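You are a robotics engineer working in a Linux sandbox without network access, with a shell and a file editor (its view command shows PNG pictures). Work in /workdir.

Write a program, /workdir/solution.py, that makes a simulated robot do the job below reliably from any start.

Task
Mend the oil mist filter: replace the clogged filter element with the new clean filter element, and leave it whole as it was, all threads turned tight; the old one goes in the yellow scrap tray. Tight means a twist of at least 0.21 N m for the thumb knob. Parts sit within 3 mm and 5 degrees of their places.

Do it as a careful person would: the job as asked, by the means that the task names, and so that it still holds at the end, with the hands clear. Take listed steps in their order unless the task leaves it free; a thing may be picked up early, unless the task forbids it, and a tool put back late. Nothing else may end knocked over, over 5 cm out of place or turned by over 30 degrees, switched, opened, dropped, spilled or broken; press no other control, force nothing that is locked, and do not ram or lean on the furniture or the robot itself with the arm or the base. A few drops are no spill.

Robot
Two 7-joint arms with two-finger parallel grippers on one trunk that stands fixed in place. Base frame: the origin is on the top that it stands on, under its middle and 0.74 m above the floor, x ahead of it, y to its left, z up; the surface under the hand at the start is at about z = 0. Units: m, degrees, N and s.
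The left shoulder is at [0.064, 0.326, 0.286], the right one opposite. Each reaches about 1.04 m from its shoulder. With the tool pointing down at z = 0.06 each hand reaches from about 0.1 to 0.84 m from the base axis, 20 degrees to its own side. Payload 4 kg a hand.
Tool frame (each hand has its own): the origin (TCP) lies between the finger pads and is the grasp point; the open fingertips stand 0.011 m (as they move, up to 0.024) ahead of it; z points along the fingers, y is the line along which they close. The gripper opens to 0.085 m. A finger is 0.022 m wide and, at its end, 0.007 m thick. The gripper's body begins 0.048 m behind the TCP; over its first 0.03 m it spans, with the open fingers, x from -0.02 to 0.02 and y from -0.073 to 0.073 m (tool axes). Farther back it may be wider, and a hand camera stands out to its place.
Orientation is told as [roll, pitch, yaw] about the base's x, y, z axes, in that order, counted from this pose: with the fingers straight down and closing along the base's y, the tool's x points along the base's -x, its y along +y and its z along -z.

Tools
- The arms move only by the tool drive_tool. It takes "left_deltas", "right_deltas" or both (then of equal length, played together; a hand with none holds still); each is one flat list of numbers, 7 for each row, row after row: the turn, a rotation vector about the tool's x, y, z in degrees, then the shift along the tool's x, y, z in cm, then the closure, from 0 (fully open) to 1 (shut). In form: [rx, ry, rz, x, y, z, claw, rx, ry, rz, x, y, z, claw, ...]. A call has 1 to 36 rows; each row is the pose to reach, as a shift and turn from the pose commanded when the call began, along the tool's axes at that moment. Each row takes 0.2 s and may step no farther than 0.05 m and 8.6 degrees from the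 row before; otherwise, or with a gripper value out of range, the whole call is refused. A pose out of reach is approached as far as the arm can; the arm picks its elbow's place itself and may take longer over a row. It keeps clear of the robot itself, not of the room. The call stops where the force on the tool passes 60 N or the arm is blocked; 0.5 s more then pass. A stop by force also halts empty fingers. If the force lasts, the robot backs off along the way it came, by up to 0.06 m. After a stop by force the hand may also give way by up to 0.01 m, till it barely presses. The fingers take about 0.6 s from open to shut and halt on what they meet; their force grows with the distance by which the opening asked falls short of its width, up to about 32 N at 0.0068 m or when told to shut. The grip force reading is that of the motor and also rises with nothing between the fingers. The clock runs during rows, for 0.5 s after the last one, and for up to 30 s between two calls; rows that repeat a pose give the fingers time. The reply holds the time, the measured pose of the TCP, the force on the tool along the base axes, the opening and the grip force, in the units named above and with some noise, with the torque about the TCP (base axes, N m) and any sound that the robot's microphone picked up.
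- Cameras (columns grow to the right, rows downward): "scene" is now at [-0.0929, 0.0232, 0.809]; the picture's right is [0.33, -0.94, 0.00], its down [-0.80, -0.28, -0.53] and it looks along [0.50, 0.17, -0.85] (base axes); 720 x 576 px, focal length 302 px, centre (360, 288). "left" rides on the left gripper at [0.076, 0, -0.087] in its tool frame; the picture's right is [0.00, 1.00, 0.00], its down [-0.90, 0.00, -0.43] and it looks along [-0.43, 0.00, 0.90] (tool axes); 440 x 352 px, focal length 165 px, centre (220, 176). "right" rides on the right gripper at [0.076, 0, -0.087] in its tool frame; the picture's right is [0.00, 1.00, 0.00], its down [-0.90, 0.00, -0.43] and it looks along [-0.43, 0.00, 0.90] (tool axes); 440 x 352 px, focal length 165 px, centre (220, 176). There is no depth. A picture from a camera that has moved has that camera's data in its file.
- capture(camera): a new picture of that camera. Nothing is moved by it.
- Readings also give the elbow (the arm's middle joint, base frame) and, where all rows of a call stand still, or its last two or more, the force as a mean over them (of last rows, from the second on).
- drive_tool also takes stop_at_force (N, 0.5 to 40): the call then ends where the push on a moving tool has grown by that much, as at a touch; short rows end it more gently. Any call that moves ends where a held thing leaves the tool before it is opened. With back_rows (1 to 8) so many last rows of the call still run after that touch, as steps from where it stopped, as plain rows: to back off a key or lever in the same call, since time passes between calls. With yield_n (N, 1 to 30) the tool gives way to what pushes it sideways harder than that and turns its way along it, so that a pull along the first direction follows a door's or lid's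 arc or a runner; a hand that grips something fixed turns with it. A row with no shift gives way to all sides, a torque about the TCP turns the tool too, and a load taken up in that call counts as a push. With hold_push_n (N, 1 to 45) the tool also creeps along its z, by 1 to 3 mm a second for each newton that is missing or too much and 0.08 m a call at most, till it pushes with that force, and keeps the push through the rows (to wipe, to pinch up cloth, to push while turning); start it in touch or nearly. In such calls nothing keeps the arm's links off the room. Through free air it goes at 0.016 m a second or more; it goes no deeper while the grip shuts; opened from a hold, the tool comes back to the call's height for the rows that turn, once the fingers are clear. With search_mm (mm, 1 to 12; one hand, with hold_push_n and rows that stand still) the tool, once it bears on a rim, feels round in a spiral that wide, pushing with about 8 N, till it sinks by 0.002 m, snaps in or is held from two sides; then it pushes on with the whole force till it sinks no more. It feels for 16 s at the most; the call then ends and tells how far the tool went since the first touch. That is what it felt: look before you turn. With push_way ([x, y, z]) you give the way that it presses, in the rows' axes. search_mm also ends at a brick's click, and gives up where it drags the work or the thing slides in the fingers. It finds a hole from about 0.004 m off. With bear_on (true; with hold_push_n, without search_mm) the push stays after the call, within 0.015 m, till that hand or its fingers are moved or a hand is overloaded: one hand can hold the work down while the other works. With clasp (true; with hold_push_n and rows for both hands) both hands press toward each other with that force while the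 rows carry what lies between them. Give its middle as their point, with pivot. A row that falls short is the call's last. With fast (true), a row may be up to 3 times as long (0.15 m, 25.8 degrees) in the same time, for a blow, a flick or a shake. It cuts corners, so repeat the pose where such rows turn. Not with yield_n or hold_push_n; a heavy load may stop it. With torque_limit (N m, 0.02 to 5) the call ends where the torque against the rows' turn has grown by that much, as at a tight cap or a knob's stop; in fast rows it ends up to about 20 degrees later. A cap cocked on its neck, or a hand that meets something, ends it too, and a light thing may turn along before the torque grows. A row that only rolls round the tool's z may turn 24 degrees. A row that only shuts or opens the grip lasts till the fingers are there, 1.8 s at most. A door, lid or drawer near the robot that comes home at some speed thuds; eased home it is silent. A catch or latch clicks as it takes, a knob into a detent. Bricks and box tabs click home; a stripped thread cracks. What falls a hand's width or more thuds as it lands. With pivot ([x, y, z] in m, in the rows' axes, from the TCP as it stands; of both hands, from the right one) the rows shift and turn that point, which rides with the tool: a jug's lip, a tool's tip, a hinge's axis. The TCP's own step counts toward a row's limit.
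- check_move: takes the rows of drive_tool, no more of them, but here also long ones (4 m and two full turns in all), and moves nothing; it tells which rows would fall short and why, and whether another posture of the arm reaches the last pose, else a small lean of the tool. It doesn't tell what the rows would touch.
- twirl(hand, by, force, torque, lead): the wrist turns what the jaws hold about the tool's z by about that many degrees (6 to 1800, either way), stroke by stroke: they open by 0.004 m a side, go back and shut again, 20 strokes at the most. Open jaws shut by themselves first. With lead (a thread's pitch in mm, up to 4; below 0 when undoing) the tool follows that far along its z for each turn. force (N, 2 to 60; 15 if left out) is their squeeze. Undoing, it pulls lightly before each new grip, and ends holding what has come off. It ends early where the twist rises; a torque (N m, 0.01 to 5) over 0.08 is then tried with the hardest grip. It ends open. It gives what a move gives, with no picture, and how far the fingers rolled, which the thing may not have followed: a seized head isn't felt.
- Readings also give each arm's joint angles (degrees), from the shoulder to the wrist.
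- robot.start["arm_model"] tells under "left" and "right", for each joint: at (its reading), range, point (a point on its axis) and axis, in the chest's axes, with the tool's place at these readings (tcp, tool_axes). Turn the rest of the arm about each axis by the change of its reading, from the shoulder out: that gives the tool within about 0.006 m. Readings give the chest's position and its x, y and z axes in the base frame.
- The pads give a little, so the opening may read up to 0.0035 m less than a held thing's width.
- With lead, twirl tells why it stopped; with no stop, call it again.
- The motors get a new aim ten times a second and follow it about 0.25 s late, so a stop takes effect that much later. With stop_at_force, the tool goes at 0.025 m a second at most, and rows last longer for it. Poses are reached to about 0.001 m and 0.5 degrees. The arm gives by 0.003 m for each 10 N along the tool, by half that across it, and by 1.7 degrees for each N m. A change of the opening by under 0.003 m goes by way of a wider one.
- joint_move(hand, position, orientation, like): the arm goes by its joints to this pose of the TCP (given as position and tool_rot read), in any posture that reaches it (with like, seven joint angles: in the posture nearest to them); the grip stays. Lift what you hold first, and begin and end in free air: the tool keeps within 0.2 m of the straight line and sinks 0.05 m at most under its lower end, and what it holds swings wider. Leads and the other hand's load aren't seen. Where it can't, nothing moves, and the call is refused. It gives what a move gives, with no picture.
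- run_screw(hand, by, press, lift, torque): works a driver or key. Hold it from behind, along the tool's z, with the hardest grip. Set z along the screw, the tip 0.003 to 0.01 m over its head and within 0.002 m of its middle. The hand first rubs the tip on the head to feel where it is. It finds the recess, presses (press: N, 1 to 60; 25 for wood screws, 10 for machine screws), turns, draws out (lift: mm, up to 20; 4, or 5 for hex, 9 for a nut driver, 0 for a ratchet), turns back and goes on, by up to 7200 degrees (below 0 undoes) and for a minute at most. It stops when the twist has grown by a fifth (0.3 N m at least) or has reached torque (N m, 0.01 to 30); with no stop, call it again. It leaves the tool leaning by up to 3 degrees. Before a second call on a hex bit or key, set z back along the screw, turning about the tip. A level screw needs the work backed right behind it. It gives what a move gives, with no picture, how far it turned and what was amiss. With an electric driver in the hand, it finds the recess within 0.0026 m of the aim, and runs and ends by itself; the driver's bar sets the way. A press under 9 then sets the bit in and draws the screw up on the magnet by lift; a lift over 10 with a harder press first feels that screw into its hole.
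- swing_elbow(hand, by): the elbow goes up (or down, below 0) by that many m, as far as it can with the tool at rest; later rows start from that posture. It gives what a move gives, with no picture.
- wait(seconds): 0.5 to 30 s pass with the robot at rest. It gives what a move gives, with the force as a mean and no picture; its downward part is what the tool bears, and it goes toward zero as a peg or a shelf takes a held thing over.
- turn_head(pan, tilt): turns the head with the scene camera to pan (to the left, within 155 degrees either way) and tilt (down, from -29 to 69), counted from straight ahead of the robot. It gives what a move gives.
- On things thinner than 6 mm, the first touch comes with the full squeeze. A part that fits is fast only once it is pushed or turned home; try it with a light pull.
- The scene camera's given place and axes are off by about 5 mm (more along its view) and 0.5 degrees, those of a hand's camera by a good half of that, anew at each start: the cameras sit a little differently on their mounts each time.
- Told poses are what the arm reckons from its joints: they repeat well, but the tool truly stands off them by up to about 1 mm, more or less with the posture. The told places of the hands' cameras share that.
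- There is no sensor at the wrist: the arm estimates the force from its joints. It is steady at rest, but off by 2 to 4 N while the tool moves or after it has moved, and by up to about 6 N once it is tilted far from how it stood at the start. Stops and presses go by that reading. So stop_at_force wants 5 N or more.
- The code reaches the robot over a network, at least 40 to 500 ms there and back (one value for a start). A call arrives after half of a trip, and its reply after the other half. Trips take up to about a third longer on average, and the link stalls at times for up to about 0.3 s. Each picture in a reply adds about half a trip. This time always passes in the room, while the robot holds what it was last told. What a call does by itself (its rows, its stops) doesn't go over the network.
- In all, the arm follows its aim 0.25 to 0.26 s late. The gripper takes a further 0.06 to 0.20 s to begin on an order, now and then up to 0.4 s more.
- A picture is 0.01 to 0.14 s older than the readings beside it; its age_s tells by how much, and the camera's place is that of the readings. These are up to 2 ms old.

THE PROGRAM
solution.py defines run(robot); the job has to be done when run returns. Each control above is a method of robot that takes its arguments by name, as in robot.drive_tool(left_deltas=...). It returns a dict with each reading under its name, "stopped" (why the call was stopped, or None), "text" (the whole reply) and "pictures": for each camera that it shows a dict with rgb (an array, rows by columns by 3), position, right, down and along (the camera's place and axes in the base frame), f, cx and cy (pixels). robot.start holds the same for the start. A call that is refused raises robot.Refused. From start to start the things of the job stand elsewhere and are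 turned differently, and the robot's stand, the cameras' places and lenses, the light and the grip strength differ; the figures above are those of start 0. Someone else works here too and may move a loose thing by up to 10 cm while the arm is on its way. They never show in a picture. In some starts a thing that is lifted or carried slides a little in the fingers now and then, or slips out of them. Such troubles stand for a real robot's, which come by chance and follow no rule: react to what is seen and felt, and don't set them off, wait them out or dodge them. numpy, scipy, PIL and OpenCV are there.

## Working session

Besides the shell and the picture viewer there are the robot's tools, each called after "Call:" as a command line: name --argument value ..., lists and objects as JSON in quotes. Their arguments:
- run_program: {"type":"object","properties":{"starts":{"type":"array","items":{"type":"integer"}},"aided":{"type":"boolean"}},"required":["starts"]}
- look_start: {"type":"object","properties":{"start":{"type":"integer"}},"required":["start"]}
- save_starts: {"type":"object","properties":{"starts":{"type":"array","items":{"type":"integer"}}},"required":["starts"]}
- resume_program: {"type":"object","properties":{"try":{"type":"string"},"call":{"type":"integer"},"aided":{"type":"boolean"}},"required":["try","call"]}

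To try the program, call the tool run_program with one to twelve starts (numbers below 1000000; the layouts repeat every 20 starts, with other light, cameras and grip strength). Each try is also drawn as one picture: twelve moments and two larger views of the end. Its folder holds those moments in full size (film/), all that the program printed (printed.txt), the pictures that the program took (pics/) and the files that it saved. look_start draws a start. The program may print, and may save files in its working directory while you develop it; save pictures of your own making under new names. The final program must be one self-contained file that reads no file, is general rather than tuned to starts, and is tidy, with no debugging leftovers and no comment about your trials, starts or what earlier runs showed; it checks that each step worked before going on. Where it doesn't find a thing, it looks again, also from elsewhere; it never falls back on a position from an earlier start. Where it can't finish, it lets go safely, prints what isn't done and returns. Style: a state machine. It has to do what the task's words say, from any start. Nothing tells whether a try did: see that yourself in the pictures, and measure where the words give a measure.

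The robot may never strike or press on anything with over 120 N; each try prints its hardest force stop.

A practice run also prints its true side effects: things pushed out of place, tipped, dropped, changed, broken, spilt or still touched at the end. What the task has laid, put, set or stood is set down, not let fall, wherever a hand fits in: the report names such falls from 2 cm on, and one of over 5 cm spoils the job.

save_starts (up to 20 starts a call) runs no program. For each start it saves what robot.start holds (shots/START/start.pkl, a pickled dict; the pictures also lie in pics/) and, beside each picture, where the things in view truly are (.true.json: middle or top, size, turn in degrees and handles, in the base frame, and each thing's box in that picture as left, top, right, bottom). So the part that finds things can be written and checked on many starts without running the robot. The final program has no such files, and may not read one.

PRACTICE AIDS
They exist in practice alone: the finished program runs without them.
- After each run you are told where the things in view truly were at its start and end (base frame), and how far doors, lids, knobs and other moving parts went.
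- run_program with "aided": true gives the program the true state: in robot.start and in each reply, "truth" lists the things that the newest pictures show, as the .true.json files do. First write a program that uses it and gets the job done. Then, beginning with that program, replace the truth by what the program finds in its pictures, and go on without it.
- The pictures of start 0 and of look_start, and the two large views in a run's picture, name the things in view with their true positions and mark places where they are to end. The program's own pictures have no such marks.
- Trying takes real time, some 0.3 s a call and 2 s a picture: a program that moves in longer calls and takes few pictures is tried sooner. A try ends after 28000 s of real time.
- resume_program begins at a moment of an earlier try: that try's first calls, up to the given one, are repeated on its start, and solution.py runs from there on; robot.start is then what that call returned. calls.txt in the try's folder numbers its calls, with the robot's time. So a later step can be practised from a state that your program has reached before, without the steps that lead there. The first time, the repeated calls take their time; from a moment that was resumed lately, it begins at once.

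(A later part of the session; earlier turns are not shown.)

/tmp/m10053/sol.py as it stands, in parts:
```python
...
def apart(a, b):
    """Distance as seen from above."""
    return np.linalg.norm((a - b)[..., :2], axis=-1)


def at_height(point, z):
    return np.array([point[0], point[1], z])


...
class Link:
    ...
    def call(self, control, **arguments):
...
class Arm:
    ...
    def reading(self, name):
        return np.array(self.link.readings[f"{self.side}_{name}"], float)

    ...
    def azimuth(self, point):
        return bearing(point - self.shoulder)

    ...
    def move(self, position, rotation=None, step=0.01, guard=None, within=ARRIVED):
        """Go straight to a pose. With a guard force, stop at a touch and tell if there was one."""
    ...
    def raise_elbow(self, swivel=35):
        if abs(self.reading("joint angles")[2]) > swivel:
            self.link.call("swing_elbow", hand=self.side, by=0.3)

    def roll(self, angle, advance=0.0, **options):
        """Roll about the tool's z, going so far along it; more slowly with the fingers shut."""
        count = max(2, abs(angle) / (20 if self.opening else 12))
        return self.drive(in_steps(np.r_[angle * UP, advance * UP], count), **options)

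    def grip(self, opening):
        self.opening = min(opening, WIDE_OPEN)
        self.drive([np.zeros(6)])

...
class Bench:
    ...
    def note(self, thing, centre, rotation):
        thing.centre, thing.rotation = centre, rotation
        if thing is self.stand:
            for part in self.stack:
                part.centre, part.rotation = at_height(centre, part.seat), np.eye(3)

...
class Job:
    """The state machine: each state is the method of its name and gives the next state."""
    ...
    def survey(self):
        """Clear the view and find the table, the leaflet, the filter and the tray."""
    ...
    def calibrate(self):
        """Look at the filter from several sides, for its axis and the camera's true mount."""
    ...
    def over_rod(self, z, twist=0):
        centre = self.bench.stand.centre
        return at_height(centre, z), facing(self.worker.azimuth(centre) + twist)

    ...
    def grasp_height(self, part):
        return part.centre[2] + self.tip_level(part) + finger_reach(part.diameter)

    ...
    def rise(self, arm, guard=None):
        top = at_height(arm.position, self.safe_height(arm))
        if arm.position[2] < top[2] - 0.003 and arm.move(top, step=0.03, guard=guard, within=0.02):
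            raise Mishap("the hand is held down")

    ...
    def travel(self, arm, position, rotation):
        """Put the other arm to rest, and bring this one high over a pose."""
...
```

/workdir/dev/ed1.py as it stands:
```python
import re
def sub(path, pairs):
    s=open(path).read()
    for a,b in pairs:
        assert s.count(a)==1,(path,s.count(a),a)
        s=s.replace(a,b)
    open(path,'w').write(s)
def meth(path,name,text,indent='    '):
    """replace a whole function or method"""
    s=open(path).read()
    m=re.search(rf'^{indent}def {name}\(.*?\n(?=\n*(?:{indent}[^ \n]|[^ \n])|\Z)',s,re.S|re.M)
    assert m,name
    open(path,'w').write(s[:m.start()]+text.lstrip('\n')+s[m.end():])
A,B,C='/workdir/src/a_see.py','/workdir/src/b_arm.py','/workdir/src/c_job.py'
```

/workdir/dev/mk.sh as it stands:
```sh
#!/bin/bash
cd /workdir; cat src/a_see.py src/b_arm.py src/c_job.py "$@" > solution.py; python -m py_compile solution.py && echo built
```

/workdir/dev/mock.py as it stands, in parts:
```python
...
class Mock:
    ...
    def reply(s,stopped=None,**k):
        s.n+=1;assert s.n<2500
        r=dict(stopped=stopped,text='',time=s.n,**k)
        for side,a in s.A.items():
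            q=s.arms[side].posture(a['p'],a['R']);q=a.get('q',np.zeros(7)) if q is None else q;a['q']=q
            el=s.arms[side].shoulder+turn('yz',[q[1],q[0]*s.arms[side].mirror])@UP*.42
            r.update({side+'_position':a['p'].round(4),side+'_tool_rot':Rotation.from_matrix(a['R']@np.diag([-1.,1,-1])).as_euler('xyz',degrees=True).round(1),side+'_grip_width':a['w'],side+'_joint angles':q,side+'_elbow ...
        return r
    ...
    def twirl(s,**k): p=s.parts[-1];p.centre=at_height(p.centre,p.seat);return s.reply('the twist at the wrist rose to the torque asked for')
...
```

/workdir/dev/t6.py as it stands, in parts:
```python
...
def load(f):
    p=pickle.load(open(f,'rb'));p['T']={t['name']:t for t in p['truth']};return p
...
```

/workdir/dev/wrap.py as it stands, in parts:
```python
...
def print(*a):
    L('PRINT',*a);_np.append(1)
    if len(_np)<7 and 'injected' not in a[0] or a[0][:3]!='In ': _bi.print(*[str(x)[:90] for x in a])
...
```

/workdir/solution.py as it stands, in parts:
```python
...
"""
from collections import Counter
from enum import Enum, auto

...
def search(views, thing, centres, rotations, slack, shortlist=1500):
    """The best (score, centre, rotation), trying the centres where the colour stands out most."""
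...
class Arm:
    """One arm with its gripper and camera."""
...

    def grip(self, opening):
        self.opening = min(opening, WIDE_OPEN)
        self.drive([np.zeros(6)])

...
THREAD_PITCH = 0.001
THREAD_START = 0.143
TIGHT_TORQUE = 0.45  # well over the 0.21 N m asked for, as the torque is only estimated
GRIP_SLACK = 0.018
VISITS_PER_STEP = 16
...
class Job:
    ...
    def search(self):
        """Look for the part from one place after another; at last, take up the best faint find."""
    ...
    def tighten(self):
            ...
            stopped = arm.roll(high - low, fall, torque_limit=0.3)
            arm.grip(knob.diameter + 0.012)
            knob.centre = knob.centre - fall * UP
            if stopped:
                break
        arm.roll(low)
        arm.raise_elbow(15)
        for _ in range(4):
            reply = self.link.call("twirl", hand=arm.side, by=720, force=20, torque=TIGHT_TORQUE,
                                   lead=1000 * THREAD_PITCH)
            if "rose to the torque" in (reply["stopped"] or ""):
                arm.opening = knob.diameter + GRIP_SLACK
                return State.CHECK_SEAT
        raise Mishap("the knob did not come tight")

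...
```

```bash
cd /workdir && python - <<'E'
import pickle,glob,numpy as np
np.set_printoptions(precision=2,suppress=True,linewidth=220)
D=[pickle.load(open(f,'rb')) for f in sorted(glob.glob('runs/034_*/out.pkl'))]
for i,c in enumerate(D[0]['curve']):
    rows=[d['curve'][i] for d in D]
    tz=np.array([r[2] for r in rows])
    print(c[0].ljust(6),str([int(r[1]) for r in rows] if c[1] is not None else '').ljust(32),tz,'mean %.2f'%tz.mean(),'Fz',np.round([r[5][2] for r in rows]))
print(D[0]['twirl'][:2])
E
```

```text
grip   [0, 0, 0, 0, 0, 0]               [-0.03  0.08 -0.04 -0.03  0.18  0.08] mean 0.04 Fz [-0.  1.  1.  1.  1.  1.]
undo                                    [-0.05 -0.02 -0.13  0.03  0.07  0.14] mean 0.01 Fz [-0.  2.  2.  2.  1.  0.]
undo   [8, 8, 8, 8, 8, 8]               [-0.03  0.02  0.08  0.01  0.04  0.12] mean 0.04 Fz [0. 1. 2. 1. 1. 1.]
undo                                    [-0.05  0.08 -0.12  0.    0.07  0.13] mean 0.02 Fz [-1. -0.  0.  0.  1.  1.]
undo   [16, 16, 16, 16, 16, 16]         [-0.05  0.06  0.01  0.17  0.11  0.16] mean 0.08 Fz [-1. -0.  0.  0.  1.  1.]
undo                                    [-0.08 -0.02 -0.04  0.11  0.1   0.01] mean 0.01 Fz [-1.  1.  1.  0.  1.  0.]
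undo   [24, 24, 24, 24, 24, 24]         [-0.05 -0.01 -0.05 -0.04  0.06 -0.05] mean -0.02 Fz [-1.  0.  0. -0.  1.  1.]
undo                                    [ 0.05  0.02 -0.05  0.02  0.13  0.1 ] mean 0.05 Fz [-2. -0.  0.  1.  1.  1.]
undo   [32, 32, 32, 32, 32, 32]         [ 0.07 -0.03  0.    0.02  0.15  0.01] mean 0.04 Fz [-1.  1.  1.  0.  1.  2.]
undo                                    [ 0.09 -0.01 -0.02  0.    0.21  0.04] mean 0.05 Fz [-1. -0.  0.  1.  1.  1.]
undo   [40, 40, 40, 40, 40, 40]         [ 0.01 -0.01 -0.02  0.07  0.19  0.05] mean 0.05 Fz [0. 0. 0. 1. 1. 0.]
undo                                    [ 0.02  0.   -0.1  -0.16  0.2   0.17] mean 0.02 Fz [-0.  0.  0.  1.  1.  1.]
undo   [48, 48, 48, 48, 48, 48]         [ 0.03 -0.08  0.03 -0.02  0.18  0.07] mean 0.03 Fz [-0.  0.  0.  1. -0.  1.]
undo                                    [ 0.08 -0.05 -0.15  0.09  0.11  0.12] mean 0.03 Fz [-0.  1.  0.  0.  1.  1.]
undo   [56, 56, 56, 56, 56, 56]         [ 0.03  0.   -0.01  0.07  0.14  0.21] mean 0.07 Fz [-1.  0.  0.  0.  1.  1.]
undo                                    [-0.02 -0.03  0.07 -0.06  0.08  0.04] mean 0.01 Fz [-2.  0.  1.  1.  0.  0.]
undo   [64, 64, 64, 64, 64, 64]         [-0.03 -0.07 -0.08 -0.05  0.11  0.22] mean 0.02 Fz [-0.  0. -1. -1.  0.  0.]
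do                                      [-0.08 -0.07  0.11  0.14  0.19  0.11] mean 0.07 Fz [ 1.  0.  0. -0. -0. -0.]
do     [56, 56, 56, 56, 56, 56]         [-0.01  0.01 -0.06  0.    0.26  0.12] mean 0.05 Fz [ 0.  0. -0. -1.  1.  0.]
do                                      [ 0.02  0.05 -0.06 -0.02  0.19  0.08] mean 0.04 Fz [-1. -1. -1. -0.  0.  1.]
do     [48, 48, 48, 48, 48, 48]         [-0.07  0.02 -0.06 -0.05  0.23  0.2 ] mean 0.05 Fz [-1. -0. -0.  0.  0.  0.]
do                                      [ 0.01  0.   -0.2   0.04  0.21  0.24] mean 0.05 Fz [-1.  0.  1.  1.  1.  0.]
do     [40, 40, 40, 40, 40, 40]         [ 0.03  0.05 -0.16 -0.02  0.25  0.09] mean 0.04 Fz [-1.  1.  1.  1.  1.  2.]
do                                      [ 0.03  0.   -0.05 -0.04  0.11  0.12] mean 0.03 Fz [-1.  0.  1.  1.  0.  1.]
do     [32, 32, 32, 32, 32, 32]         [ 0.11 -0.02 -0.01  0.07  0.2   0.17] mean 0.09 Fz [ 0. -1.  0.  0.  0.  1.]
do                                      [ 0.1   0.03  0.17 -0.08  0.19  0.2 ] mean 0.10 Fz [ 0.  0.  1.  1.  0. -0.]
do     [24, 24, 24, 24, 24, 24]         [0.04 0.03 0.22 0.06 0.2  0.12] mean 0.11 Fz [-2.  0.  0.  1.  0.  1.]
do                                      [-0.01 -0.02  0.07  0.01  0.1   0.12] mean 0.05 Fz [-3. -0.  0.  1.  0.  1.]
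do     [16, 16, 16, 16, 16, 17]         [-0.06  0.03 -0.05 -0.07  0.14  0.22] mean 0.03 Fz [-2.  1.  0.  1.  0. -0.]
do                                      [ 0.07  0.11 -0.18  0.01  0.21  0.12] mean 0.06 Fz [-2.  1.  1.  1.  0.  1.]
do     [8, 8, 8, 8, 8, 9]               [0.06 0.13 0.04 0.1  0.22 0.19] mean 0.12 Fz [-2.  1.  0.  2.  0.  1.]
do                                      [0.16 0.07 0.01 0.1  0.23 0.24] mean 0.14 Fz [-1.  0.  0.  0.  0.  1.]
do     [0, 0, 0, 0, 0, 0]               [ 0.22  0.1  -0.03  0.02  0.23  0.24] mean 0.13 Fz [0. 0. 1. 0. 0. 1.]
do                                      [ 0.23  0.16 -0.13  0.11  0.22  0.17] mean 0.13 Fz [-1. -0.  2.  0.  0. -0.]
do     [-8, -8, -7, -7, -8, -7]         [0.16 0.11 0.   0.05 0.24 0.17] mean 0.12 Fz [-0.  1.  3.  0. -1. -1.]
do                                      [0.2  0.18 0.36 0.19 0.35 0.29] mean 0.26 Fz [ 0.  1.  1.  2. -1.  2.]
do     [-15, -16, -15, -16, -15, -16]   [0.15 0.03 0.03 0.18 0.44 0.34] mean 0.20 Fz [-0.  2.  1.  1. -1.  0.]
do                                      [0.26 0.24 0.14 0.24 0.48 0.18] mean 0.26 Fz [-1.  0.  2.  1. -1.  1.]
do     [-23, -24, -23, -23, -23, -23]   [-0.02  0.14  0.03 -0.03  0.31  0.25] mean 0.11 Fz [-2.  2.  2.  1. -0.  1.]
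do                                      [0.26 0.4  0.29 0.13 0.39 0.22] mean 0.28 Fz [ 0. -0.  0.  2. -0.  1.]
do     [-31, -31, -31, -31, -31, -31]   [0.38 0.36 0.   0.42 0.49 0.44] mean 0.35 Fz [ 2.  1.  1.  0. -0.  0.]
undo2                                   [-0.18 -0.16 -0.24 -0.31  0.04 -0.08] mean -0.15 Fz [ 1.  0.  0.  1.  0. -0.]
undo2  [-24, -24, -24, -24, -24, -24]   [-0.22 -0.06 -0.35 -0.17  0.08  0.  ] mean -0.12 Fz [ 0.  0.  0.  0.  0. -0.]
undo2                                   [-0.06 -0.06 -0.17 -0.4  -0.02  0.03] mean -0.11 Fz [ 0.  1.  2.  1.  0. -1.]
undo2  [-16, -16, -16, -16, -16, -16]   [-0.21 -0.15 -0.33 -0.06  0.16  0.04] mean -0.09 Fz [ 0.  2.  1. -0.  0.  0.]
undo2                                   [-0.16  0.15 -0.26 -0.17  0.03 -0.06] mean -0.08 Fz [-1.  2.  0.  1. -0.  0.]
undo2  [-8, -8, -8, -8, -8, -8]         [-0.14 -0.16 -0.02 -0.15 -0.09  0.1 ] mean -0.08 Fz [-0.  0.  1.  1.  1. -0.]
undo2                                   [-0.13 -0.04 -0.07 -0.06  0.   -0.12] mean -0.07 Fz [-1. -0. -1.  1.  1.  0.]
undo2  [0, 0, 0, 0, 0, 0]               [-0.08 -0.16 -0.07 -0.18  0.01  0.12] mean -0.06 Fz [ 0.  1. -1.  1.  0. -1.]
undo2                                   [-0.04 -0.13 -0.1  -0.09  0.09  0.03] mean -0.04 Fz [-1.  1.  1. -0.  1. -0.]
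undo2  [8, 8, 8, 8, 8, 8]               [-0.04 -0.15 -0.04  0.01  0.11  0.16] mean 0.01 Fz [-1.  0.  1.  0.  0.  0.]
[(153.0, -50.0, -46.0, 'the twist at the wrist rose to the torque asked for'), (79.0, -38.0, -46.0, 'the twist at the wrist rose to the torque asked for')]
```

```bash
cd /workdir && python - <<'E'
import pickle,glob,numpy as np
np.set_printoptions(precision=2,suppress=True,linewidth=220)
D=[pickle.load(open(f,'rb')) for f in sorted(glob.glob('runs/034_*/out.pkl'))]
cmd=0;y0=np.array([d['curve'][0][3] for d in D])
for i,c in enumerate(D[0]['curve']):
    rows=[d['curve'][i] for d in D]
    cmd+={'grip':0,'undo':4,'undo2':4,'do':-4}[c[0]]
    lag=np.array([r[3] for r in rows])-y0-cmd
    if i%2==0 or i>34: print(c[0].ljust(6),cmd,lag,'mean %.2f'%lag.mean(), '-> %.2f'%(lag.mean()/1.7))
E
cat > dev/probe4.py <<'E'


def run(robot):
    import pickle
    j=Job(robot);j.survey();j.calibrate();b=j.bench;T={};out={'curve':[],'twirl':[]}
    a=j.arm=j.worker;j.part=k=j.knob;j.width=k.diameter
    def ky():
        t=j.link.call('capture',camera=a.side)['truth'];T.update({x['name']:x for x in (t.get('things',t) if isinstance(t,dict) else t)})
        return (T['thumb knob']['yaw']-T['filter stand']['yaw']+180)%360-180
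    def snd(): return [l for l in j.link.readings['text'].split('\n') if 'crack' in l or 'sound' in l]
    def rec(tag,look=True):
        s=snd();tz=float(a.reading('wrist_torque')[2]);F=a.reading('ft_force').tolist();y=float(a.reading('tool_rot')[2])
        out['curve'].append((tag,ky() if look else None,tz,y,s,F,T['filter stand']['yaw']))
    ky();j.travel(a,*j.over_rod(0,-45))
    rng=np.random.default_rng(int(1e4*abs(robot.start['right_position'][0])))
    for tq in (.21,.3,.6,.21,.3,.6,.75,.75,.9,.21):
        b.note(b.stand,at_height(T['filter stand']['centre'],0) if apart(np.array(T['filter stand']['centre']),b.stand.centre)>.0012 else b.stand.centre,b.stand.rotation)
        a.grip(k.diameter+.012);a.move(*j.over_rod(j.grasp_height(k),-45));
        for m in range(2):
            a.grip(0);u=rng.uniform(60,100);a.roll(-u,-u/360e3);a.grip(k.diameter+.012);a.roll(u)
        a.roll(-45);a.raise_elbow(15)
        r=j.link.call("twirl", hand=a.side, by=720, force=20, torque=tq,lead=1);a.opening=k.diameter+.012;s=snd()
        out['twirl'].append((tq,ky(),T['filter stand']['yaw'],T['filter stand']['centre'],r['stopped'],s))
    tw=(T['thumb knob']['yaw']-a.azimuth(b.stand.centre))%45+22.5
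    a.move(*j.over_rod(j.grasp_height(k),tw));a.grip(0);rec('grip');s0=T['filter stand']['yaw']
    for n in range(40):
        a.roll(3,3e-3/360);rec('do',n%2)
        if out['curve'][-1][4] or abs(T['filter stand']['yaw']-s0)>6: break
    pickle.dump(out,open('out.pkl','wb'))
    a.grip(.05);j.rise(a)
    print([t[:2] for t in out['twirl']])
E
dev/mk.sh dev/probe4.py
```

```text
grip   0 [0. 0. 0. 0. 0. 0.] mean 0.00 -> 0.00
undo   8 [-0.4  0.1 -0.2 -0.2 -0.3 -0.1] mean -0.18 -> -0.11
undo   16 [-0.1  0.2 -0.2 -0.2 -0.2  0. ] mean -0.08 -> -0.05
undo   24 [-0.3 -0.2  0.  -0.5 -0.1 -0.1] mean -0.20 -> -0.12
undo   32 [-0.2 -0.2  0.2 -0.4 -0.2 -0.2] mean -0.17 -> -0.10
undo   40 [-0.3 -0.2  0.  -0.3  0.   0. ] mean -0.13 -> -0.08
undo   48 [ 0.1 -0.3 -0.2 -0.2 -0.3 -0.3] mean -0.20 -> -0.12
undo   56 [-0.2  0.1  0.  -0.4 -0.4  0.2] mean -0.12 -> -0.07
undo   64 [-0.4 -0.2  0.  -0.3 -0.1 -0.2] mean -0.20 -> -0.12
do     56 [-0.   0.3  0.2 -0.1  0.1  0. ] mean 0.08 -> 0.05
do     48 [ 0.   0.1  0.1 -0.1  0.   0.2] mean 0.05 -> 0.03
do     40 [ 0.   0.   0.3 -0.1 -0.2  0.2] mean 0.03 -> 0.02
do     32 [0.1 0.1 0.2 0.1 0.2 0.1] mean 0.13 -> 0.08
do     24 [ 0.   0.2  0.4 -0.2  0.1  0.2] mean 0.12 -> 0.07
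do     16 [ 0.   0.2  0.2 -0.1  0.1  0.3] mean 0.12 -> 0.07
do     8 [-0.3  0.2  0.2  0.1  0.   0.3] mean 0.08 -> 0.05
do     0 [0.1 0.2 0.2 0.1 0.3 0.1] mean 0.17 -> 0.10
do     -8 [0.2 0.4 0.6 0.4 0.4 0.4] mean 0.40 -> 0.24
do     -12 [0.2 0.2 0.6 0.3 0.6 0.3] mean 0.37 -> 0.22
do     -16 [ 0.3  0.3  0.5  0.2  0.4 -0. ] mean 0.28 -> 0.17
do     -20 [0.2 0.3 0.8 0.2 0.4 0.3] mean 0.37 -> 0.22
do     -24 [0.2 0.4 0.6 0.2 0.5 0.2] mean 0.35 -> 0.21
do     -28 [0.3 0.3 0.6 0.4 0.3 0.3] mean 0.37 -> 0.22
do     -32 [0.5 0.4 0.6 0.5 0.6 0.5] mean 0.52 -> 0.30
undo2  -28 [-0.7 -0.4 -0.5 -0.3 -0.4 -0.3] mean -0.43 -> -0.25
undo2  -24 [-0.6 -0.2 -0.2 -0.1 -0.7 -0.3] mean -0.35 -> -0.21
undo2  -20 [-0.5 -0.3  0.  -0.3 -0.5 -0.3] mean -0.32 -> -0.19
undo2  -16 [-0.4 -0.1  0.  -0.1 -0.4 -0.2] mean -0.20 -> -0.12
undo2  -12 [-0.2 -0.2 -0.1 -0.1 -0.5 -0.1] mean -0.20 -> -0.12
undo2  -8 [-0.5 -0.2  0.  -0.2 -0.4 -0.2] mean -0.25 -> -0.15
undo2  -4 [-0.2 -0.1  0.  -0.3 -0.4 -0.3] mean -0.22 -> -0.13
undo2  0 [-0.2  0.  -0.1 -0.3 -0.5 -0.2] mean -0.22 -> -0.13
undo2  4 [-0.3 -0.3  0.  -0.4 -0.5  0. ] mean -0.25 -> -0.15
undo2  8 [-0.4 -0.1 -0.1 -0.5 -0.5 -0.2] mean -0.30 -> -0.18
built
```

Call:
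run_program --starts '[160,164,170,163]' --aided true

```text
start 160: the program ran to its end; ended at 471 s after 224 calls; force stops 0; side effects: none; picture: runs/035_start160/film.png
truly, at the start (base frame, m): filter stand middle [0.258, 0.086, 0.073], turned -46.0 degrees; clean filter element middle [0.409, 0.378, 0.028], turned -168.0 degrees; filter housing middle [0.258, 0.086, 0.078], turned -46.0 degrees; charcoal disc middle [0.258, 0.086, 0.124], turned -46.0 degrees; vent hood middle [0.258, 0.086, 0.131], turned -46.0 degrees; thumb knob middle [0.258, 0.086, 0.146], turned -46.0 degrees; scrap tray top [0.361, -0.146, 0.004], turned -103.0 degrees; yellow scrap tray middle [0.361, -0.146, 0.015], turned -103.0 degrees; filter leaflet middle [0.594, 0.138, 0.133], turned -96.0 degrees; spares board middle [0.309, 0.406, 0.008], turned -57.0 degrees
truly, at the end (base frame, m): filter stand middle [0.256, 0.086, 0.073], turned -48.0 degrees; clean filter element middle [0.409, 0.378, 0.028], turned -168.0 degrees; filter housing middle [0.256, 0.086, 0.078], turned -48.0 degrees; vent hood middle [0.256, 0.086, 0.131], turned -48.0 degrees; thumb knob middle [0.256, 0.086, 0.146], turned -114.0 degrees; scrap tray top [0.361, -0.146, 0.004], turned -103.0 degrees; yellow scrap tray middle [0.361, -0.146, 0.015], turned -103.0 degrees; spares board middle [0.309, 0.406, 0.008], turned -57.0 degrees; filter leaflet middle [0.594, 0.138, 0.133], turned -96.0 degrees
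[(0.21, -17.0), (0.3, -27.0), (0.6, -39.0), (0.21, -18.0), (0.3, -32.0), (0.6, -46.0), (0.75, -48.0), (0.75, -55.0), (0.9, -55.0), (0.21, -18.0)]

start 164: the program ran to its end; ended at 494 s after 213 calls; force stops 0; side effects: none; picture: runs/035_start164/film.png
truly, at the start (base frame, m): filter stand middle [0.306, 0.116, 0.073], turned -87.0 degrees; clean filter element middle [0.214, 0.401, 0.028], turned -70.0 degrees; filter housing middle [0.306, 0.116, 0.078], turned -87.0 degrees; vent hood middle [0.306, 0.116, 0.131], turned -87.0 degrees; thumb knob middle [0.306, 0.116, 0.146], turned -87.0 degrees; scrap tray top [0.361, -0.086, 0.004], turned -114.0 degrees; yellow scrap tray middle [0.361, -0.086, 0.015], turned -114.0 degrees; filter leaflet middle [0.599, 0.212, 0.133], turned -93.0 degrees; spares board middle [0.302, 0.478, 0.008], turned -94.0 degrees
truly, at the end (base frame, m): filter stand middle [0.305, 0.116, 0.073], turned -94.0 degrees; clean filter element middle [0.214, 0.401, 0.028], turned -70.0 degrees; filter housing middle [0.305, 0.115, 0.078], turned -94.0 degrees; vent hood middle [0.305, 0.115, 0.131], turned -94.0 degrees; thumb knob middle [0.305, 0.116, 0.146], turned -159.0 degrees; scrap tray top [0.361, -0.086, 0.004], turned -114.0 degrees; yellow scrap tray middle [0.361, -0.086, 0.015], turned -114.0 degrees; spares board middle [0.302, 0.478, 0.008], turned -94.0 degrees; filter leaflet middle [0.599, 0.212, 0.133], turned -93.0 degrees
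[(0.21, -24.0), (0.3, -30.0), (0.6, -56.0), (0.21, -22.0), (0.3, -34.0), (0.6, -51.0), (0.75, -63.0), (0.75, -65.0), (0.9, -67.0), (0.21, -22.0)]

start 170: the program ran to its end; ended at 544 s after 192 calls; force stops 0; side effects: none; picture: runs/035_start170/film.png
truly, at the start (base frame, m): filter stand middle [0.227, 0.231, 0.073], turned -47.0 degrees; clean filter element middle [0.355, 0.472, 0.043], turned -118.0 degrees; filter housing middle [0.227, 0.231, 0.078], turned -47.0 degrees; vent hood middle [0.227, 0.231, 0.131], turned -47.0 degrees; thumb knob middle [0.227, 0.231, 0.146], turned -47.0 degrees; scrap tray top [0.31, -0.14, 0.004], turned -100.0 degrees; filter leaflet middle [0.602, 0.152, 0.133], turned -98.0 degrees; spares board middle [0.325, 0.45, 0.008], turned -77.0 degrees; yellow scrap tray middle [0.31, -0.14, 0.015], turned -100.0 degrees
truly, at the end (base frame, m): filter stand middle [0.227, 0.23, 0.073], turned -55.0 degrees; clean filter element middle [0.355, 0.472, 0.043], turned -118.0 degrees; filter housing middle [0.227, 0.23, 0.078], turned -55.0 degrees; vent hood middle [0.227, 0.23, 0.131], turned -55.0 degrees; thumb knob middle [0.227, 0.23, 0.146], turned -116.0 degrees; scrap tray top [0.31, -0.14, 0.004], turned -100.0 degrees; spares board middle [0.325, 0.45, 0.008], turned -77.0 degrees; filter leaflet middle [0.602, 0.152, 0.133], turned -98.0 degrees; yellow scrap tray middle [0.31, -0.14, 0.015], turned -100.0 degrees
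[(0.21, -31.0), (0.3, -36.0), (0.6, -44.0), (0.21, -17.0), (0.3, -30.0), (0.6, -57.0), (0.75, -46.0), (0.75, -46.0), (0.9, -47.0), (0.21, -18.0)]

start 163: the program ran to its end; ended at 449 s after 186 calls; force stops 0; side effects: none; picture: runs/035_start163/film.png
truly, at the start (base frame, m): filter stand middle [0.239, 0.078, 0.073], turned -30.0 degrees; clean filter element middle [0.256, 0.322, 0.028], turned 55.0 degrees; filter housing middle [0.239, 0.078, 0.078], turned -30.0 degrees; charcoal disc middle [0.239, 0.078, 0.124], turned -30.0 degrees; vent hood middle [0.239, 0.078, 0.131], turned -30.0 degrees; thumb knob middle [0.239, 0.078, 0.146], turned -30.0 degrees; scrap tray top [0.205, -0.149, 0.004], turned -100.0 degrees; filter leaflet middle [0.503, 0.195, 0.133], turned -83.0 degrees; spares board middle [0.231, 0.453, 0.008], turned -74.0 degrees; yellow scrap tray middle [0.205, -0.149, 0.015], turned -100.0 degrees
truly, at the end (base frame, m): filter stand middle [0.239, 0.077, 0.073], turned -37.0 degrees; clean filter element middle [0.256, 0.322, 0.028], turned 55.0 degrees; filter housing middle [0.239, 0.077, 0.078], turned -37.0 degrees; charcoal disc middle [0.239, 0.077, 0.124], turned -37.0 degrees; vent hood middle [0.239, 0.077, 0.131], turned -37.0 degrees; thumb knob middle [0.239, 0.077, 0.146], turned -107.0 degrees; scrap tray top [0.205, -0.149, 0.004], turned -100.0 degrees; spares board middle [0.231, 0.453, 0.008], turned -74.0 degrees; yellow scrap tray middle [0.205, -0.149, 0.015], turned -100.0 degrees; filter leaflet middle [0.503, 0.195, 0.133], turned -83.0 degrees
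[(0.21, -21.0), (0.3, -25.0), (0.6, -50.0), (0.21, -20.0), (0.3, -27.0), (0.6, -53.0), (0.75, -63.0), (0.75, -62.0), (0.9, -74.0), (0.21, -42.0)]
```

```bash
cd /workdir && python - <<'E'
import pickle,glob,numpy as np
for f in sorted(glob.glob('runs/035_*/out.pkl')):
    d=pickle.load(open(f,'rb'));print(f)
    print('  ',[(t[0],int(t[1]),int(t[2]),'' if 'rose to the torque' in t[4] else t[4],*t[5]) for t in d['twirl']])
    y0=d['curve'][0][3]
    print('  ',' '.join(f"{'' if c[1] is None else '[%d|%d]'%(c[1],c[6])}{c[2]:.2f}/{(c[3]-y0+3*i)/1.7:.2f}{c[4] or ''}" for i,c in enumerate(d['curve'])))
E
```

```text
runs/035_start160/out.pkl
   [(0.21, -17, -46, ''), (0.3, -27, -46, ''), (0.6, -39, -46, ''), (0.21, -18, -46, ''), (0.3, -32, -46, ''), (0.6, -46, -46, ''), (0.75, -48, -46, 'it turns too hard, or the strokes slip, at about 0.61 N m'), (0.75, -55, -46, ''), (0.9, -55, -46, 'it turns too hard, or the strokes slip, at about 0.70 N m'), (0.21, -18, -46, '')]
   [-18|-46]-0.08/0.00 0.03/0.35 [-24|-46]0.17/0.06 0.24/0.24 [-30|-46]0.14/0.24 0.15/0.35 [-35|-46]0.03/0.24 0.17/0.29 [-40|-46]0.23/0.59 0.25/0.41 [-46|-46]0.02/0.53 0.41/0.41 [-51|-46]0.59/0.65 0.41/0.53 [-55|-47]0.53/0.65 0.74/0.65 [-58|-47]0.60/0.59 0.45/0.59 [-59|-47]0.50/0.65 0.57/0.59 [-59|-47]0.50/0.59 0.18/0.53 [-60|-47]0.19/0.35 0.13/0.35 [-60|-47]0.25/0.29 0.09/0.06 [-60|-47]0.15/0.18 0.17/0.18 [-60|-47]0.10/0.00 0.41/0.24 [-60|-47]0.41/0.71 0.69/0.65 [-64|-47]0.80/212.71 0.66/212.59 [-65|-48]0.74/212.41 0.63/212.41 [-66|-48]0.51/212.47 0.54/212.35 [-66|-48]0.54/212.18 0.35/212.06 [-66|-48]0.32/212.24
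runs/035_start163/out.pkl
   [(0.21, -21, -30, ''), (0.3, -25, -30, ''), (0.6, -50, -30, ''), (0.21, -20, -30, ''), (0.3, -27, -30, ''), (0.6, -53, -30, ''), (0.75, -63, -30, ''), (0.75, -62, -31, ''), (0.9, -74, -31, ''), (0.21, -42, -30, '')]
   [-42|-30]0.08/0.00 0.48/0.53 [-46|-31]0.12/0.53 0.58/0.35 [-51|-31]0.57/0.53 0.68/0.53 [-56|-31]0.65/0.71 0.72/0.71 [-62|-31]0.22/0.53 0.68/0.71 [-66|-32]0.34/0.71 0.69/0.65 [-69|-35]0.16/0.41 0.51/0.65 [-70|-37]0.84/0.82
runs/035_start164/out.pkl
   [(0.21, -24, -87, ''), (0.3, -30, -87, ''), (0.6, -56, -87, ''), (0.21, -22, -87, ''), (0.3, -34, -87, ''), (0.6, -51, -87, ''), (0.75, -63, -87, ''), (0.75, -65, -87, ''), (0.9, -67, -87, ''), (0.21, -22, -87, '')]
   [-22|-87]-0.12/0.00 0.17/0.29 [-28|-87]0.33/0.24 0.04/0.18 [-33|-87]0.48/0.29 0.40/0.35 [-39|-87]0.30/0.41 0.43/0.35 [-44|-87]0.35/0.35 0.00/0.41 [-50|-87]0.06/0.24 0.08/0.41 [-54|-88]0.04/0.59 0.16/0.47 [-57|-90]0.39/0.71 0.98/0.76 [-62|-91]0.43/0.59 0.94/0.76 [-63|-93]0.47/0.71 0.40/0.41 [-64|-93]0.59/0.53 0.56/0.53 [-65|-93]0.33/0.65 0.54/0.53 [-66|-93]0.32/0.41 0.36/0.24 [-66|-93]0.32/0.12 0.22/0.24 [-66|-93]0.11/0.24 0.21/0.12 [-66|-93]0.17/0.00 0.21/0.12 [-65|-94]0.41/212.18
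runs/035_start170/out.pkl
   [(0.21, -31, -47, ''), (0.3, -36, -47, ''), (0.6, -44, -47, ''), (0.21, -17, -47, ''), (0.3, -30, -47, ''), (0.6, -57, -47, ''), (0.75, -46, -47, 'it turns too hard, or the strokes slip, at about 0.50 N m'), (0.75, -46, -47, 'it turns too hard, or the strokes slip, at about 0.52 N m'), (0.9, -47, -47, 'it turns too hard, or the strokes slip, at about 0.62 N m'), (0.21, -18, -47, '')]
   [-18|-47]-0.05/0.00 0.39/0.24 [-23|-47]0.35/0.29 0.41/0.47 [-29|-47]0.51/0.29 0.36/0.29 [-35|-47]0.23/0.41 0.56/0.53 [-41|-47]0.14/0.29 0.70/0.41 [-45|-48]0.74/0.59 0.53/0.47 [-49|-49]0.54/0.59 0.45/0.65 [-53|-51]0.68/0.65 0.47/0.59 [-58|-52]0.66/0.71 0.49/0.65 [-61|-55]0.75/0.65
```

```bash
cd /workdir && for d in runs/0{15,25,26,27,28,29,30,31,33}_*; do grep -c twirl $d/calls.txt; done | sort | uniq -c; grep -h "twirl" runs/*/log.txt | sed 's/.*j3 -\?[0-9]* //' | cut -d'[' -f1 | sort | uniq -c | sort -rn | head -20
```

```text
     87 1
      2 2
      4 3
     88 the twist at the wrist rose to the torque asked for 
      9  
      1 twirl rt 776 t 573.3 err 
      1 twirl rt 704 t 584.3 err 
      1 twirl rt 653 t 526.1 err 
      1 twirl rt 641 t 497.6 err 
      1 twirl rt 629 t 510.5 err 
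```

```bash
cd /workdir && for d in runs/0{15,25,26,27,28,29,30,31,33}_*; do n=$(grep -c twirl $d/calls.txt); [ $n != 1 ] && echo $d $n; done
python - <<'E'
import sys;sys.path.insert(0,'dev')
from ed1 import *
sub(A,[('''from collections import Counter
''','''import re
from collections import Counter
''')])
sub(B,[('''    def grip(self, opening):
''','''    def twirl(self, torque, pitch):
        """Screw down what is between the fingers; gives the twist that ended it, else zero."""
        reason = self.link.call("twirl", hand=self.side, by=720, force=20, torque=torque,
                                lead=1000 * pitch)["stopped"] or ""
        if "rose to the torque" in reason:
            return torque
        slipped = re.search(r"at about ([\\d.]+) N m", reason)
        return float(slipped[1]) if slipped else 0.0

    def grip(self, opening):
''')])
sub(C,[('''TIGHT_TORQUE = 0.45  # well over the 0.21 N m asked for, as the torque is only estimated
''','''AIMED_TORQUE, LEAST_TORQUE = 0.45, 0.32  # over the 0.21 N m asked for, as torque is only estimated
'''),('''            reply = self.link.call("twirl", hand=arm.side, by=720, force=20, torque=TIGHT_TORQUE,
                                   lead=1000 * THREAD_PITCH)
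            if "rose to the torque" in (reply["stopped"] or ""):
''','''            if arm.twirl(AIMED_TORQUE, THREAD_PITCH) >= LEAST_TORQUE:
''')])
E
dev/mk.sh; awk 'length>100' solution.py; grep -n "TIGHT_TORQUE" solution.py dev/mock.py; diff old/sol030.py solution.py
python - <<'E'
import solution as s, types
for r in ('the twist at the wrist rose to the torque asked for','it turns too hard, or the strokes slip, at about 0.41 N m',None,'force limit'):
    a=types.SimpleNamespace(side='right',link=types.SimpleNamespace(call=lambda *a,**k:{'stopped':r}))
    print(r,'->',s.Arm.twirl(a,.45,.001))
E
export OMP_NUM_THREADS=1; python -W ignore dev/mock.py 14 | cut -c1-120
```

```text
runs/025_start113 3
runs/026_start126 2
runs/027_start143 3
runs/028_start161 2
runs/030_start156 3
runs/031_start170 3
built
6a7
> import re
620a622,630
>     def twirl(self, torque, pitch):
>         """Screw down what is between the fingers; gives the twist that ended it, else zero."""
>         reason = self.link.call("twirl", hand=self.side, by=720, force=20, torque=torque,
>                                 lead=1000 * pitch)["stopped"] or ""
>         if "rose to the torque" in reason:
>             return torque
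>         slipped = re.search(r"at about ([\d.]+) N m", reason)
>         return float(slipped[1]) if slipped else 0.0
> 
934c944
< TIGHT_TORQUE = 0.45  # well over the 0.21 N m asked for, as the torque is only estimated
---
> AIMED_TORQUE, LEAST_TORQUE = 0.45, 0.32  # over the 0.21 N m asked for, as torque is only estimated
1327,1329c1337
<             reply = self.link.call("twirl", hand=arm.side, by=720, force=20, torque=TIGHT_TORQUE,
<                                    lead=1000 * THREAD_PITCH)
<             if "rose to the torque" in (reply["stopped"] or ""):
---
>             if arm.twirl(AIMED_TORQUE, THREAD_PITCH) >= LEAST_TORQUE:
the twist at the wrist rose to the torque asked for -> 0.45
it turns too hard, or the strokes slip, at about 0.41 N m -> 0.41
None -> 0.0
force limit -> 0.0
The filter is whole and tight, with the clean element; the old one is in the tray.
14 () OK 384 calls 2 jm 19 s survey calibrate remap search study agl set_down | approach unscrew lift set_down | agl set
```

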